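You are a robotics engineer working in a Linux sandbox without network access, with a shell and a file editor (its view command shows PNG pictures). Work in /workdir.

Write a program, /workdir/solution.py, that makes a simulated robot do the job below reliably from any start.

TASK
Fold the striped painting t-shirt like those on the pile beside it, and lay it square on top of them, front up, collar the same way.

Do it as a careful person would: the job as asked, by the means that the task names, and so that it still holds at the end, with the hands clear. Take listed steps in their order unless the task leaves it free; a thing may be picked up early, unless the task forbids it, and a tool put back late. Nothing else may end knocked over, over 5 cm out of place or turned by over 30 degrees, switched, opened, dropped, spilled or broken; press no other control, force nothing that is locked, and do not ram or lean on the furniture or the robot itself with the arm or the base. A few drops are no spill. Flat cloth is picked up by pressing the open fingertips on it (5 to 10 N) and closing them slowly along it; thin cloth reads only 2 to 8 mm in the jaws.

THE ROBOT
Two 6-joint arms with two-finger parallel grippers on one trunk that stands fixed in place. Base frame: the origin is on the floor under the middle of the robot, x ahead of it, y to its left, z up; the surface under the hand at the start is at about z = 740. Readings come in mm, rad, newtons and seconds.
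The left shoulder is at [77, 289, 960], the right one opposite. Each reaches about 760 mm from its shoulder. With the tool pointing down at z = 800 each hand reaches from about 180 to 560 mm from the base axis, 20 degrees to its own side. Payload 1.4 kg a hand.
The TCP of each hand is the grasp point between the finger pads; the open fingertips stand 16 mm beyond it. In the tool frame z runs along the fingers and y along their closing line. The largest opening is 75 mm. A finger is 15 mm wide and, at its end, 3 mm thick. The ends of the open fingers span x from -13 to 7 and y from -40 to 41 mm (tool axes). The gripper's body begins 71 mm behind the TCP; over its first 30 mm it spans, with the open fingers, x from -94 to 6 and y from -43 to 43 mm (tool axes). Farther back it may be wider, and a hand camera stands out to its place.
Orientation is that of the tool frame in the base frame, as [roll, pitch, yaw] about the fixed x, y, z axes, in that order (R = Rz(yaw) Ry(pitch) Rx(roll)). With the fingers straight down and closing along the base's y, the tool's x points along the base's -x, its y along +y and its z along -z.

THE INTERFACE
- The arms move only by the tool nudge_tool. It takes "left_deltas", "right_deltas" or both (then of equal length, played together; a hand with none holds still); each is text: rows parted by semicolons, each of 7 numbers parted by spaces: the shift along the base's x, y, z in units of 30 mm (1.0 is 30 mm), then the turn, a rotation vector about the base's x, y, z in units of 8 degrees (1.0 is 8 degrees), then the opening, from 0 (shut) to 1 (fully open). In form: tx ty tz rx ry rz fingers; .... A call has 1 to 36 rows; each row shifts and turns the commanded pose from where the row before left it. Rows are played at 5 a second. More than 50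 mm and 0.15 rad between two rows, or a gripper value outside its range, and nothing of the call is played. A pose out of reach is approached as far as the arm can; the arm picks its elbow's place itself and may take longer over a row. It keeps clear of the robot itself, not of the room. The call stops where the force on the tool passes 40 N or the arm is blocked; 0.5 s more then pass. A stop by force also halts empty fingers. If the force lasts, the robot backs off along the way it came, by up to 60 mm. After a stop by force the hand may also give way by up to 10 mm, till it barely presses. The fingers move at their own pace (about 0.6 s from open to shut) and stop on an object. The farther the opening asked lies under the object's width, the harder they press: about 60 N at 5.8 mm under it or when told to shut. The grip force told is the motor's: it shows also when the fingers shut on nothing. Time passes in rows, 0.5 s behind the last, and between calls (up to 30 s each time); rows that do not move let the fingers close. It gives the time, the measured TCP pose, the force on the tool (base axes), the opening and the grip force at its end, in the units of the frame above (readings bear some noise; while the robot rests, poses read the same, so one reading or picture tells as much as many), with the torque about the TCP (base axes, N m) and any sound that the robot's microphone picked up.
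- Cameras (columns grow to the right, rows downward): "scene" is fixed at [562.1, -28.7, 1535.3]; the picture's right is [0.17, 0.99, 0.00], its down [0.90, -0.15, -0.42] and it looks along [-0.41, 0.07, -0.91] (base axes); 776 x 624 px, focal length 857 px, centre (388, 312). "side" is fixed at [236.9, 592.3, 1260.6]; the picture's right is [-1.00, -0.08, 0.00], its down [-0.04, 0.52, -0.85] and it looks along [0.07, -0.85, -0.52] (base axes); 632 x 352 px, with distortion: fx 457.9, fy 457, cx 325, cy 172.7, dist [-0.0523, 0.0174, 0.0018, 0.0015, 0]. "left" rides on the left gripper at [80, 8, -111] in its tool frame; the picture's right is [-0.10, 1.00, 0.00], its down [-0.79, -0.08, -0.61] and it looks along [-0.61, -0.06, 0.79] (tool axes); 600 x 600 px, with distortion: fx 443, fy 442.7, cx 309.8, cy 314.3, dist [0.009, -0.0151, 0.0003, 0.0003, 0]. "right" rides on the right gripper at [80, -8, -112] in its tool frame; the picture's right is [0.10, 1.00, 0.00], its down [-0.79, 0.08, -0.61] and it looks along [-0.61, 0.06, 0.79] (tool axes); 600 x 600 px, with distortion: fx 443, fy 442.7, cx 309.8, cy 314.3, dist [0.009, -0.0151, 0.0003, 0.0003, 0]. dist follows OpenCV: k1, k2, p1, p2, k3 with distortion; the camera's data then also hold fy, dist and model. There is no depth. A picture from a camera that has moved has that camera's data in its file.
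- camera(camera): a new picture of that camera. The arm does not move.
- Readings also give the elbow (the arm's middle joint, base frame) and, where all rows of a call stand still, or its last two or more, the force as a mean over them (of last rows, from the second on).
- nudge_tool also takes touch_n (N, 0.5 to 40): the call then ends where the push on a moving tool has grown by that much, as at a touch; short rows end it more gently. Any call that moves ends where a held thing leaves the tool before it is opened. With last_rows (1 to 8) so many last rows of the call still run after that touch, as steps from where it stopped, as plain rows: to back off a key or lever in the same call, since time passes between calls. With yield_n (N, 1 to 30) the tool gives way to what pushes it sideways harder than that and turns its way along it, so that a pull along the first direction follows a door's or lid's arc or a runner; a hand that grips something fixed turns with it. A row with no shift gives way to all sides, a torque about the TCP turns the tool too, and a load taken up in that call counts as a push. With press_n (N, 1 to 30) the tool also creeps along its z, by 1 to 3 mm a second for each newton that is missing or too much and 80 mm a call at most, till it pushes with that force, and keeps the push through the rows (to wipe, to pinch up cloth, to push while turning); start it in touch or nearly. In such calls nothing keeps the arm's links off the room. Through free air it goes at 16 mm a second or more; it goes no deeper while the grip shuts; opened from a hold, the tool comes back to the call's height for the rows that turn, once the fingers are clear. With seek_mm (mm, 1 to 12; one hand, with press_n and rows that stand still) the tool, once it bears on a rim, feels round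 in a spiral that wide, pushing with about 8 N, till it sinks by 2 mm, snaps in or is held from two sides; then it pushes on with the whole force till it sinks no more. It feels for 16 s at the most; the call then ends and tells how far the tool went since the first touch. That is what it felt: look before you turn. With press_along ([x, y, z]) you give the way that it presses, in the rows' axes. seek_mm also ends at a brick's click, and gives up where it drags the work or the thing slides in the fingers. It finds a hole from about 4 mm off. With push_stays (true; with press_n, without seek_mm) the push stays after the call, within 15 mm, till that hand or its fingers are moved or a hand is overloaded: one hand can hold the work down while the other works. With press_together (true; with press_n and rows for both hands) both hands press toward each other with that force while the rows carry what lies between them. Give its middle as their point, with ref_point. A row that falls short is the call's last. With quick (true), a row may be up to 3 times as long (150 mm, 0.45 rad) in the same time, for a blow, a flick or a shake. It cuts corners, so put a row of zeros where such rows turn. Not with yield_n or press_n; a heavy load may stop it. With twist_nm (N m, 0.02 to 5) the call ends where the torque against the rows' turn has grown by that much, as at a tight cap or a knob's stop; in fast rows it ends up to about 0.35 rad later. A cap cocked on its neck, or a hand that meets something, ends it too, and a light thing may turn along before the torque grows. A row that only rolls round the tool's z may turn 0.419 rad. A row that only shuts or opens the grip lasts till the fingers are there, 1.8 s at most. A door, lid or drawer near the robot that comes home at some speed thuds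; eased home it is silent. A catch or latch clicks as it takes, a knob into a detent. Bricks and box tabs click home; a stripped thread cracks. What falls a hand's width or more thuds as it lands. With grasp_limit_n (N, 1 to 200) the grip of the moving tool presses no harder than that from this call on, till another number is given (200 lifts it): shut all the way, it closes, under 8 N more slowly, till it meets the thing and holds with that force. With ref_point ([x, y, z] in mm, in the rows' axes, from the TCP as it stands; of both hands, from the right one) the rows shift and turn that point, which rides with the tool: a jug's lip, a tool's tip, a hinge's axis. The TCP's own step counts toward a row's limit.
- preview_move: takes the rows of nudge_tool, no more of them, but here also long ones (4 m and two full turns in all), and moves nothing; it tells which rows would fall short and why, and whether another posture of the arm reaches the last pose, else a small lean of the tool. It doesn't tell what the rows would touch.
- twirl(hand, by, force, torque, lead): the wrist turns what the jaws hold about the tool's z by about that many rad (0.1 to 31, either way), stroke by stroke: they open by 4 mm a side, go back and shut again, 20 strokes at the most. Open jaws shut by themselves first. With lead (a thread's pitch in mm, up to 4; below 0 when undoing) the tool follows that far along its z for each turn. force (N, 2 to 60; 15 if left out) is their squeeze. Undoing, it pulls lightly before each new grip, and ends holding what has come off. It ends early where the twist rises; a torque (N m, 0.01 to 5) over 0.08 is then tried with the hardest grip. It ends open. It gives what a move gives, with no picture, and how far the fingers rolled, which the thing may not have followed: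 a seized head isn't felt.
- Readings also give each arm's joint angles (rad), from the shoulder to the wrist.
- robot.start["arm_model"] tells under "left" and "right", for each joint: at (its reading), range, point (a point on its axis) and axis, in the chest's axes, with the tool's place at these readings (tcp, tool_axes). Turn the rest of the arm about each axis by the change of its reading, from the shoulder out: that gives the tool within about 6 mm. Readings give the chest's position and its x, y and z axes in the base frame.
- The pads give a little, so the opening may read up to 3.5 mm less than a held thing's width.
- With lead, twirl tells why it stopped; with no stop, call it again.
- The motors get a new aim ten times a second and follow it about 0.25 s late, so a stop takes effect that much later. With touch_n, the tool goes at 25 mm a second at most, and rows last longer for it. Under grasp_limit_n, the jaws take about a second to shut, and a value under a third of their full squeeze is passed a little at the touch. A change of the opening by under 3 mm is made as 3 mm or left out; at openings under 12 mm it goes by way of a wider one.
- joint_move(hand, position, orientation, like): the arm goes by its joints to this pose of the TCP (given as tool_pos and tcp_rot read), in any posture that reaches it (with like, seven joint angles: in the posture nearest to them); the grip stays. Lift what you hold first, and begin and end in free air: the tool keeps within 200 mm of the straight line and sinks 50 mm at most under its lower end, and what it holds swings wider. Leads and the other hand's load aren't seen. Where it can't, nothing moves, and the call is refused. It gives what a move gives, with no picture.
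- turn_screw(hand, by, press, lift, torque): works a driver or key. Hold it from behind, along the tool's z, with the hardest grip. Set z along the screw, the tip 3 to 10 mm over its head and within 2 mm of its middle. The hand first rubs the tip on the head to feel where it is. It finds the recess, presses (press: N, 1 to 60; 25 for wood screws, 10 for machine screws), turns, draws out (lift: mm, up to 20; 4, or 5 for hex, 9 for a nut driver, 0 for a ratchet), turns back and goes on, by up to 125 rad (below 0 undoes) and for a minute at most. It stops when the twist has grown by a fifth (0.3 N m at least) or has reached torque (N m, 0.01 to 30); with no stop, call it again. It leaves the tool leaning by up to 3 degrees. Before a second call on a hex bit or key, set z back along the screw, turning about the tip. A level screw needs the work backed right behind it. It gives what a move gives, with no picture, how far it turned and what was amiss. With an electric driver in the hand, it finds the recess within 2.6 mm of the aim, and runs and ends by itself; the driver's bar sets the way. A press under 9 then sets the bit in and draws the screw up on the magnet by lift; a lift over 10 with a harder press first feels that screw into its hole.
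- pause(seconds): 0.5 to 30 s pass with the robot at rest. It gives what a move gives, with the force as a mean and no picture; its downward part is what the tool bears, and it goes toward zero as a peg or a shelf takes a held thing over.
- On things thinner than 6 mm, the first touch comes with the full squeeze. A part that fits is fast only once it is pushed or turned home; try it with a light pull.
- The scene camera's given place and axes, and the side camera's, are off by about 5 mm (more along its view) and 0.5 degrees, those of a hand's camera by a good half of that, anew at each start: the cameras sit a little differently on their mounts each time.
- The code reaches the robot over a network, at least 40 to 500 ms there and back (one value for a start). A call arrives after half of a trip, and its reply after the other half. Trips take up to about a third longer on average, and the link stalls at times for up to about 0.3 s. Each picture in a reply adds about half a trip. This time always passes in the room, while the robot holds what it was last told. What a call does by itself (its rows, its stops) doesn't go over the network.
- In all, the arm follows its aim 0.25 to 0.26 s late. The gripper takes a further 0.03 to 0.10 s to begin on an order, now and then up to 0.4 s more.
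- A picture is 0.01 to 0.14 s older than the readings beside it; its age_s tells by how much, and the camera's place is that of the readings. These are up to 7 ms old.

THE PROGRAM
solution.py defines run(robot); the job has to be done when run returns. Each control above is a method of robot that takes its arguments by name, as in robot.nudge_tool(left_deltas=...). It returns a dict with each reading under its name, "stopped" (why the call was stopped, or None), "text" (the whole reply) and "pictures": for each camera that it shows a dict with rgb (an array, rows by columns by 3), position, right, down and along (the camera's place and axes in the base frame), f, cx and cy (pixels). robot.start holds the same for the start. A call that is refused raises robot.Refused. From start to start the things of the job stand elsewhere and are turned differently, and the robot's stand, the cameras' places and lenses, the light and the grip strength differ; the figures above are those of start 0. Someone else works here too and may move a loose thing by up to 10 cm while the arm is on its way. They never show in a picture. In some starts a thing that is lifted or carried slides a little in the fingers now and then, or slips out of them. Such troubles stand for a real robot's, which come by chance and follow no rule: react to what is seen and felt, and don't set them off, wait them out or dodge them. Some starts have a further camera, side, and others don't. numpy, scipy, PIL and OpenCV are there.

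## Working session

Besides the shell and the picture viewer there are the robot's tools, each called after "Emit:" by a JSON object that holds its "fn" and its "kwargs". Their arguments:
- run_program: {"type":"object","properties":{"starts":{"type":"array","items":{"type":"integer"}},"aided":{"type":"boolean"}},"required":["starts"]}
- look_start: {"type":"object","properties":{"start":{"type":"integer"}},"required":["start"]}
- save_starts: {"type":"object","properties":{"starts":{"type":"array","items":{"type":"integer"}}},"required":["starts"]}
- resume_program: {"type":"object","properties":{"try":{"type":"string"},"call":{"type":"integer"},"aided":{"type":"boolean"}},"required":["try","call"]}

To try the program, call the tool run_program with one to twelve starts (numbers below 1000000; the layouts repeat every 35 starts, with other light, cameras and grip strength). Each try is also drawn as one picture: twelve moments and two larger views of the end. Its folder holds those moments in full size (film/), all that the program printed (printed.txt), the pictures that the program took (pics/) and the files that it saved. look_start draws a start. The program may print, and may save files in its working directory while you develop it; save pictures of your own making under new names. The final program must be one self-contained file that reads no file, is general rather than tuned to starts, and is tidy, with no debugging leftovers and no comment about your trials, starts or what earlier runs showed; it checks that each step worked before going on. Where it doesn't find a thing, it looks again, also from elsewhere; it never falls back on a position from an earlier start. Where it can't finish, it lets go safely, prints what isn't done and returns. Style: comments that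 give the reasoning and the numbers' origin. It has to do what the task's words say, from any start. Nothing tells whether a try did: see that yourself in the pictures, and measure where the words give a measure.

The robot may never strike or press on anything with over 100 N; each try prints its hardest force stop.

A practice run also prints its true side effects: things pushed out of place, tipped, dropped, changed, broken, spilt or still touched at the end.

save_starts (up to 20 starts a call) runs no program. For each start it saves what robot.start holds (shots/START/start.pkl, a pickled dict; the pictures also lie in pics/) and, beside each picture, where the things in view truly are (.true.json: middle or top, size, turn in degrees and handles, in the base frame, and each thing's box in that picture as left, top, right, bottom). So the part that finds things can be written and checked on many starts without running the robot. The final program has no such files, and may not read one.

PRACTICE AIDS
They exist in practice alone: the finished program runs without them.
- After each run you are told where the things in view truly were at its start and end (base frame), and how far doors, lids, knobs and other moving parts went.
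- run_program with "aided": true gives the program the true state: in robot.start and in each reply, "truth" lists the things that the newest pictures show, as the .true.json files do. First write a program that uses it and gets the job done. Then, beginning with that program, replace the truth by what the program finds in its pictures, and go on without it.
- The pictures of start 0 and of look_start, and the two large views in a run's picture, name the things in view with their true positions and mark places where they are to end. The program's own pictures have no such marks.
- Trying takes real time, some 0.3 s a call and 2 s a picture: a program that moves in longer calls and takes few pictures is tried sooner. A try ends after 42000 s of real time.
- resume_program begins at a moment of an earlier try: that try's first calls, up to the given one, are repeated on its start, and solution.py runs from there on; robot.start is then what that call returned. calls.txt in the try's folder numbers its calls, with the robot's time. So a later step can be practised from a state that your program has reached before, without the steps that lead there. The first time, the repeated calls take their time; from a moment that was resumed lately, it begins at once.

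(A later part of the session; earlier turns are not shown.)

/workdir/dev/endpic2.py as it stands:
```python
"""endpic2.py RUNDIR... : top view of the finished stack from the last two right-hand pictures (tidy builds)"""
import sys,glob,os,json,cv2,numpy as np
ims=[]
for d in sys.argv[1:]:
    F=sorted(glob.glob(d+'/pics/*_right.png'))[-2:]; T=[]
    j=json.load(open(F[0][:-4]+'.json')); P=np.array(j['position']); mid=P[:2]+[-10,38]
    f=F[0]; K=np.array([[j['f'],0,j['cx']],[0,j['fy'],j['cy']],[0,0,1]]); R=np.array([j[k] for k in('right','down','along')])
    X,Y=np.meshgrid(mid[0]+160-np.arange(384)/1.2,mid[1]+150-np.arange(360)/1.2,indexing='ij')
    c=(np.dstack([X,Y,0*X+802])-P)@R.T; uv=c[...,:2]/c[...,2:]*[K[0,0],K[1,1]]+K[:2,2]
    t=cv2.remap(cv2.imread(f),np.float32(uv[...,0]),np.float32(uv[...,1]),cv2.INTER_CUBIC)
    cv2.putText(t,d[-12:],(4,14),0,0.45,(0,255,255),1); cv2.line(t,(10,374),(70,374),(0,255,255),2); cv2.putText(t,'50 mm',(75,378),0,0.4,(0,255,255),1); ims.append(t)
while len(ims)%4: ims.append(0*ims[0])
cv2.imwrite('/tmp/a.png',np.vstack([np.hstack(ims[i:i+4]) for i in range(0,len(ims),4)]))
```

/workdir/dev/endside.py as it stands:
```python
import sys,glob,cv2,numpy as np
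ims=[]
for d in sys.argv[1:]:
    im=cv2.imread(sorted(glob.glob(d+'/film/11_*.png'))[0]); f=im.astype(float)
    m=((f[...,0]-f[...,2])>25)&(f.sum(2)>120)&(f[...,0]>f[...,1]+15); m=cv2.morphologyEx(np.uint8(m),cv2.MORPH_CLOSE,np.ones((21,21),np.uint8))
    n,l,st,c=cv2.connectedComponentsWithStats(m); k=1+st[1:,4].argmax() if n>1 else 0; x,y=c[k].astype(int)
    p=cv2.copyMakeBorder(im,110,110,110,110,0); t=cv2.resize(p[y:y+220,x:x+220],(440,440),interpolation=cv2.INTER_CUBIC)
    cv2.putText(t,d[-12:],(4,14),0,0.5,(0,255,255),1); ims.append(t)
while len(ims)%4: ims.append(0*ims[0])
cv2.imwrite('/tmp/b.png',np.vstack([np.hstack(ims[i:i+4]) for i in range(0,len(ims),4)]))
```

Emit:
{"fn": "run_program", "kwargs": {"starts": [331,334,229,184,316,506,287,237,319,333,284,239], "aided": true}}

```text
start 331: the program ran to its end; ended at 223 s after 148 calls; force stops 0; side effects: none; picture: runs/035_start331/film.png
truly, at the start (base frame, mm): striped t-shirt middle [441.0, 10.0, 742.0], its own corners (two of the hem, then the upper outer ends) [[240.0, 213.0, 742.0], [185.0, -116.0, 742.0], [512.0, -258.0, 743.0], [596.0, 240.0, 743.0]], the middle of its top edge [641.0, -24.0, 742.0], 100% lying open; folded striped t-shirt middle [330.0, -475.0, 771.0], turned -89.0 degrees; folded striped t-shirt middle [340.0, -471.0, 750.0], turned -91.0 degrees
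truly, at the end (base frame, mm): striped t-shirt middle [339.0, -465.0, 796.0], its own corners (two of the hem, then the upper outer ends) [[427.0, -420.0, 798.0], [428.0, -457.0, 788.0], [341.0, -447.0, 809.0], [376.0, -434.0, 798.0]], the middle of its top edge [420.0, -477.0, 792.0], 26% lying open; folded striped t-shirt middle [339.0, -475.0, 771.0], turned -88.0 degrees; folded striped t-shirt middle [355.0, -471.0, 750.0], turned -88.0 degrees

start 334: the program ran to its end; ended at 272 s after 145 calls; force stops 0; side effects: none; picture: runs/035_start334/film.png
truly, at the start (base frame, mm): striped t-shirt middle [485.0, -28.0, 742.0], its own corners (two of the hem, then the upper outer ends) [[293.0, 182.0, 742.0], [224.0, -143.0, 742.0], [545.0, -299.0, 743.0], [649.0, 195.0, 743.0]], the middle of its top edge [684.0, -70.0, 742.0], 100% lying open; folded striped t-shirt middle [380.0, -475.0, 771.0], turned -89.0 degrees; folded striped t-shirt middle [390.0, -471.0, 750.0], turned -91.0 degrees
truly, at the end (base frame, mm): striped t-shirt middle [395.0, -475.0, 794.0], its own corners (two of the hem, then the upper outer ends) [[485.0, -451.0, 791.0], [484.0, -492.0, 793.0], [416.0, -413.0, 807.0], [438.0, -433.0, 792.0]], the middle of its top edge [498.0, -474.0, 788.0], 26% lying open; folded striped t-shirt middle [392.0, -472.0, 771.0], turned -91.0 degrees; folded striped t-shirt middle [404.0, -476.0, 750.0], turned -91.0 degrees

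start 229: the program ran to its end; ended at 224 s after 145 calls; force stops 0; side effects: none; picture: runs/035_start229/film.png
truly, at the start (base frame, mm): striped t-shirt middle [485.0, -28.0, 742.0], its own corners (two of the hem, then the upper outer ends) [[293.0, 182.0, 742.0], [224.0, -143.0, 742.0], [545.0, -299.0, 743.0], [649.0, 195.0, 743.0]], the middle of its top edge [684.0, -70.0, 742.0], 100% lying open; folded striped t-shirt middle [380.0, -475.0, 771.0], turned -89.0 degrees; folded striped t-shirt middle [390.0, -471.0, 750.0], turned -91.0 degrees
truly, at the end (base frame, mm): striped t-shirt middle [384.0, -474.0, 794.0], its own corners (two of the hem, then the upper outer ends) [[479.0, -459.0, 794.0], [474.0, -496.0, 788.0], [412.0, -421.0, 811.0], [429.0, -413.0, 796.0]], the middle of its top edge [495.0, -473.0, 791.0], 27% lying open; folded striped t-shirt middle [394.0, -473.0, 771.0], turned -91.0 degrees; folded striped t-shirt middle [404.0, -478.0, 750.0], turned -91.0 degrees

start 184: the program ran to its end; ended at 226 s after 151 calls; force stops 0; side effects: none; picture: runs/035_start184/film.png
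truly, at the start (base frame, mm): striped t-shirt middle [528.0, 93.0, 742.0], its own corners (two of the hem, then the upper outer ends) [[302.0, 267.0, 742.0], [291.0, -66.0, 742.0], [635.0, -163.0, 743.0], [651.0, 342.0, 743.0]], the middle of its top edge [731.0, 87.0, 742.0], 100% lying open; folded striped t-shirt middle [430.0, -325.0, 771.0], turned -89.0 degrees; folded striped t-shirt middle [440.0, -320.0, 750.0], turned -91.0 degrees
truly, at the end (base frame, mm): striped t-shirt middle [422.0, -316.0, 795.0], its own corners (two of the hem, then the upper outer ends) [[516.0, -292.0, 795.0], [513.0, -330.0, 788.0], [452.0, -260.0, 808.0], [426.0, -316.0, 793.0]], the middle of its top edge [530.0, -317.0, 792.0], 27% lying open; folded striped t-shirt middle [421.0, -320.0, 771.0], turned -92.0 degrees; folded striped t-shirt middle [431.0, -321.0, 750.0], turned -90.0 degrees

start 316: the program ran to its end; ended at 222 s after 145 calls; force stops 0; side effects: none; picture: runs/035_start316/film.png
truly, at the start (base frame, mm): striped t-shirt middle [411.0, -8.0, 742.0], its own corners (two of the hem, then the upper outer ends) [[177.0, 155.0, 742.0], [183.0, -178.0, 742.0], [530.0, -258.0, 743.0], [522.0, 246.0, 743.0]], the middle of its top edge [614.0, -4.0, 742.0], 100% lying open; folded striped t-shirt middle [330.0, -425.0, 771.0], turned -89.0 degrees; folded striped t-shirt middle [340.0, -421.0, 750.0], turned -91.0 degrees
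truly, at the end (base frame, mm): striped t-shirt middle [334.0, -428.0, 794.0], its own corners (two of the hem, then the upper outer ends) [[428.0, -416.0, 791.0], [430.0, -444.0, 790.0], [350.0, -380.0, 798.0], [385.0, -394.0, 791.0]], the middle of its top edge [440.0, -432.0, 797.0], 26% lying open; folded striped t-shirt middle [333.0, -423.0, 771.0], turned -91.0 degrees; folded striped t-shirt middle [347.0, -427.0, 750.0], turned -91.0 degrees

start 506: the program ran to its end; ended at 218 s after 144 calls; force stops 0; side effects: none; picture: runs/035_start506/film.png
truly, at the start (base frame, mm): striped t-shirt middle [441.0, 10.0, 742.0], its own corners (two of the hem, then the upper outer ends) [[240.0, 213.0, 742.0], [185.0, -116.0, 742.0], [512.0, -258.0, 743.0], [596.0, 240.0, 743.0]], the middle of its top edge [641.0, -24.0, 742.0], 100% lying open; folded striped t-shirt middle [330.0, -475.0, 771.0], turned -89.0 degrees; folded striped t-shirt middle [340.0, -471.0, 750.0], turned -91.0 degrees
truly, at the end (base frame, mm): striped t-shirt middle [334.0, -473.0, 794.0], its own corners (two of the hem, then the upper outer ends) [[428.0, -459.0, 790.0], [428.0, -498.0, 788.0], [369.0, -441.0, 805.0], [381.0, -457.0, 790.0]], the middle of its top edge [435.0, -464.0, 796.0], 28% lying open; folded striped t-shirt middle [338.0, -474.0, 771.0], turned -91.0 degrees; folded striped t-shirt middle [354.0, -479.0, 750.0], turned -91.0 degrees

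start 287: the program ran to its end; ended at 279 s after 162 calls; force stops 0; side effects: none; picture: runs/035_start287/film.png
truly, at the start (base frame, mm): striped t-shirt middle [446.0, 98.0, 742.0], its own corners (two of the hem, then the upper outer ends) [[186.0, 215.0, 742.0], [252.0, -111.0, 742.0], [609.0, -126.0, 743.0], [508.0, 368.0, 743.0]], the middle of its top edge [645.0, 139.0, 742.0], 100% lying open; folded striped t-shirt middle [330.0, -375.0, 771.0], turned -89.0 degrees; folded striped t-shirt middle [340.0, -371.0, 750.0], turned -91.0 degrees
truly, at the end (base frame, mm): striped t-shirt middle [312.0, -363.0, 795.0], its own corners (two of the hem, then the upper outer ends) [[400.0, -323.0, 794.0], [401.0, -376.0, 792.0], [328.0, -323.0, 810.0], [357.0, -355.0, 791.0]], the middle of its top edge [424.0, -370.0, 783.0], 28% lying open; folded striped t-shirt middle [314.0, -375.0, 771.0], turned -89.0 degrees; folded striped t-shirt middle [326.0, -376.0, 750.0], turned -91.0 degrees

start 237: the program ran to its end; ended at 235 s after 160 calls; force stops 0; side effects: none; picture: runs/035_start237/film.png
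truly, at the start (base frame, mm): striped t-shirt middle [462.0, 12.0, 742.0], its own corners (two of the hem, then the upper outer ends) [[230.0, 177.0, 742.0], [231.0, -156.0, 742.0], [578.0, -240.0, 743.0], [576.0, 265.0, 743.0]], the middle of its top edge [665.0, 13.0, 742.0], 100% lying open; folded striped t-shirt middle [330.0, -425.0, 771.0], turned -89.0 degrees; folded striped t-shirt middle [340.0, -421.0, 750.0], turned -91.0 degrees
truly, at the end (base frame, mm): striped t-shirt middle [347.0, -428.0, 793.0], its own corners (two of the hem, then the upper outer ends) [[438.0, -416.0, 799.0], [440.0, -453.0, 789.0], [383.0, -375.0, 800.0], [392.0, -397.0, 790.0]], the middle of its top edge [446.0, -422.0, 794.0], 27% lying open; folded striped t-shirt middle [341.0, -422.0, 771.0], turned -92.0 degrees; folded striped t-shirt middle [354.0, -428.0, 750.0], turned -92.0 degrees

start 319: the program ran to its end; ended at 244 s after 161 calls; force stops 0; side effects: none; picture: runs/035_start319/film.png
truly, at the start (base frame, mm): striped t-shirt middle [473.0, 106.0, 742.0], its own corners (two of the hem, then the upper outer ends) [[222.0, 242.0, 742.0], [265.0, -89.0, 742.0], [619.0, -130.0, 743.0], [555.0, 371.0, 743.0]], the middle of its top edge [674.0, 132.0, 742.0], 100% lying open; folded striped t-shirt middle [330.0, -375.0, 771.0], turned -89.0 degrees; folded striped t-shirt middle [340.0, -371.0, 750.0], turned -91.0 degrees
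truly, at the end (base frame, mm): striped t-shirt middle [327.0, -376.0, 794.0], its own corners (two of the hem, then the upper outer ends) [[410.0, -379.0, 793.0], [409.0, -394.0, 788.0], [381.0, -341.0, 792.0], [337.0, -322.0, 800.0]], the middle of its top edge [441.0, -367.0, 788.0], 30% lying open; folded striped t-shirt middle [332.0, -378.0, 771.0], turned -90.0 degrees; folded striped t-shirt middle [344.0, -381.0, 750.0], turned -91.0 degrees

start 333: the program ran to its end; ended at 265 s after 169 calls; force stops 0; side effects: none; picture: runs/035_start333/film.png
truly, at the start (base frame, mm): striped t-shirt middle [493.0, -70.0, 742.0], its own corners (two of the hem, then the upper outer ends) [[330.0, 164.0, 742.0], [219.0, -150.0, 742.0], [517.0, -346.0, 743.0], [685.0, 130.0, 743.0]], the middle of its top edge [684.0, -137.0, 742.0], 100% lying open; folded striped t-shirt middle [380.0, -525.0, 771.0], turned -89.0 degrees; folded striped t-shirt middle [390.0, -521.0, 750.0], turned -91.0 degrees
truly, at the end (base frame, mm): striped t-shirt middle [403.0, -522.0, 794.0], its own corners (two of the hem, then the upper outer ends) [[478.0, -514.0, 791.0], [485.0, -537.0, 788.0], [429.0, -475.0, 803.0], [442.0, -539.0, 790.0]], the middle of its top edge [516.0, -518.0, 784.0], 28% lying open; folded striped t-shirt middle [391.0, -521.0, 771.0], turned -90.0 degrees; folded striped t-shirt middle [403.0, -524.0, 750.0], turned -91.0 degrees

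start 284: the program ran to its end; ended at 232 s after 158 calls; force stops 0; side effects: none; picture: runs/035_start284/film.png
truly, at the start (base frame, mm): striped t-shirt middle [473.0, 106.0, 742.0], its own corners (two of the hem, then the upper outer ends) [[222.0, 242.0, 742.0], [265.0, -89.0, 742.0], [619.0, -130.0, 743.0], [555.0, 371.0, 743.0]], the middle of its top edge [674.0, 132.0, 742.0], 100% lying open; folded striped t-shirt middle [330.0, -375.0, 771.0], turned -89.0 degrees; folded striped t-shirt middle [340.0, -371.0, 750.0], turned -91.0 degrees
truly, at the end (base frame, mm): striped t-shirt middle [333.0, -373.0, 794.0], its own corners (two of the hem, then the upper outer ends) [[424.0, -333.0, 792.0], [422.0, -381.0, 788.0], [364.0, -328.0, 802.0], [388.0, -379.0, 787.0]], the middle of its top edge [438.0, -381.0, 788.0], 28% lying open; folded striped t-shirt middle [331.0, -376.0, 771.0], turned -90.0 degrees; folded striped t-shirt middle [345.0, -378.0, 750.0], turned -91.0 degrees

start 239: the program ran to its end; ended at 341 s after 191 calls; force stops 0; side effects: none; picture: runs/035_start239/film.png
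truly, at the start (base frame, mm): striped t-shirt middle [460.0, 49.0, 742.0], its own corners (two of the hem, then the upper outer ends) [[194.0, 152.0, 742.0], [277.0, -170.0, 742.0], [634.0, -167.0, 743.0], [508.0, 322.0, 743.0]], the middle of its top edge [656.0, 99.0, 742.0], 100% lying open; folded striped t-shirt middle [330.0, -425.0, 771.0], turned -89.0 degrees; folded striped t-shirt middle [340.0, -421.0, 750.0], turned -91.0 degrees
truly, at the end (base frame, mm): striped t-shirt middle [321.0, -430.0, 794.0], its own corners (two of the hem, then the upper outer ends) [[417.0, -403.0, 793.0], [417.0, -458.0, 789.0], [353.0, -383.0, 804.0], [336.0, -401.0, 790.0]], the middle of its top edge [428.0, -426.0, 794.0], 29% lying open; folded striped t-shirt middle [325.0, -430.0, 771.0], turned -90.0 degrees; folded striped t-shirt middle [339.0, -433.0, 750.0], turned -91.0 degrees
```

```bash
cd /workdir && ls -d runs/035_* && python3 dev/endpic2.py runs/035_* && python3 dev/endside.py runs/035_* && python3 dev/h26.py 'runs/035_*'; grep -E 'leant|YOKE|TROUBLE' runs/035_*/log.txt | head -40; for d in runs/035_*; do echo $d; cat $d/printed.txt | tail -3; done
```

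```text
runs/035_start184
runs/035_start229
runs/035_start237
runs/035_start239
runs/035_start284
runs/035_start287
runs/035_start316
runs/035_start319
runs/035_start331
runs/035_start333
runs/035_start334
runs/035_start506
12          w0      w      n  cuffY   dwid   wid0  nearY   lagx   lagy sleeveB sleeveZ   midz  neckA  neckZ
035 331    2.2    3.6      3    131      4    166      3      2      5     30    798    796     77    792
035 319    2.3    2.8      2    133      5    166      8      8      7     55    800    795    110    788
035 239    2.5    3.0      3    137     12    179     21      4      4     29    790    794    104    794
035 316    2.8    2.8      1    130     10    179     17      3      6     35    791    795    107    800
035 237    2.9    2.9      1    141     16    185     26      5      4     33    790    794    105    794
035 229    3.0    3.0      1    117      5    178     13      7      5     63    796    795    103    795
035 334    3.0    3.0      1    111      2    177     17      3      6     44    792    795    106    790
035 287    3.4    3.4      1    107      3    180     15      6      2      8    791    795    111    783
035 184    3.5    3.5      1    128      8    177     21      3      4     -0    793    795    109    793
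035 506    3.9    3.9      1    132      6    173     12     -1      3     18    791    795     96    799
035 284    4.4    4.4      1    125      7    184     21      4      5     -7    787    794    105    790
035 333    5.2    5.2      1    136     23    189     33      3      7    -16    790    795    125    785
dwid vs cuffY [0.38565518 0.8353261 ] 0.6880128675383876 w0 vs cuffY -0.0032058710045435182 sleeve vs cuffY -0.11979190274415884
0 2.55 0 sleeve mean nan, >58: 0 neck nan sd nan
2.55 3 3 sleeve mean 41, >58: 0 neck 107 sd 2
3 4 7 sleeve mean 27, >58: 1 neck 101 sd 11
4 9 2 sleeve mean -12, >58: 0 neck 115 sd 10
runs/035_start184/log.txt:    YOKE 0.013 0.054 ratio 0.24
runs/035_start229/log.txt:    YOKE 0.014 0.050 ratio 0.29
runs/035_start237/log.txt:    YOKE 0.030 0.060 ratio 0.49
runs/035_start239/log.txt:    YOKE 0.009 0.047 ratio 0.20
runs/035_start284/log.txt:    YOKE 0.015 0.050 ratio 0.29
runs/035_start287/log.txt:    YOKE 0.024 0.056 ratio 0.43
runs/035_start287/log.txt:[skim] rows 10 t=236.3 real 75  ['the left wrist leant on something, up to 5 N']
runs/035_start316/log.txt:    YOKE 0.017 0.054 ratio 0.32
runs/035_start319/log.txt:    YOKE 0.012 0.049 ratio 0.24
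runs/035_start331/log.txt:    YOKE 0.016 0.046 ratio 0.35
runs/035_start333/log.txt:    YOKE 0.034 0.046 ratio 0.73
runs/035_start334/log.txt:    YOKE 0.032 0.060 ratio 0.54
runs/035_start506/log.txt:    YOKE 0.016 0.050 ratio 0.32
runs/035_start184
runs/035_start229
runs/035_start237
runs/035_start239
runs/035_start284
runs/035_start287
runs/035_start316
runs/035_start319
runs/035_start331
runs/035_start333
runs/035_start334
runs/035_start506/workdir/dev/h26.py:22: RuntimeWarning: Mean of empty slice.
  m=(R[:,1]>=lo)&(R[:,1]<hi); print(lo,hi,m.sum(),'sleeve mean %.0f, >58: %d'%(R[m,9].mean(),(R[m,9]>58).sum()),'neck %.0f sd %.0f'%(R[m,12].mean(),R[m,12].std()))
numpy/_core/_methods.py:144: RuntimeWarning: invalid value encountered in scalar divide
  ret = ret.dtype.type(ret / rcount)
numpy/_core/_methods.py:222: RuntimeWarning: Degrees of freedom <= 0 for slice
  ret = _var(a, axis=axis, dtype=dtype, out=out, ddof=ddof,
numpy/_core/_methods.py:180: RuntimeWarning: invalid value encountered in divide
  arrmean = um.true_divide(arrmean, div, out=arrmean,
numpy/_core/_methods.py:214: RuntimeWarning: invalid value encountered in scalar divide
  ret = ret.dtype.type(ret / rcount)
```

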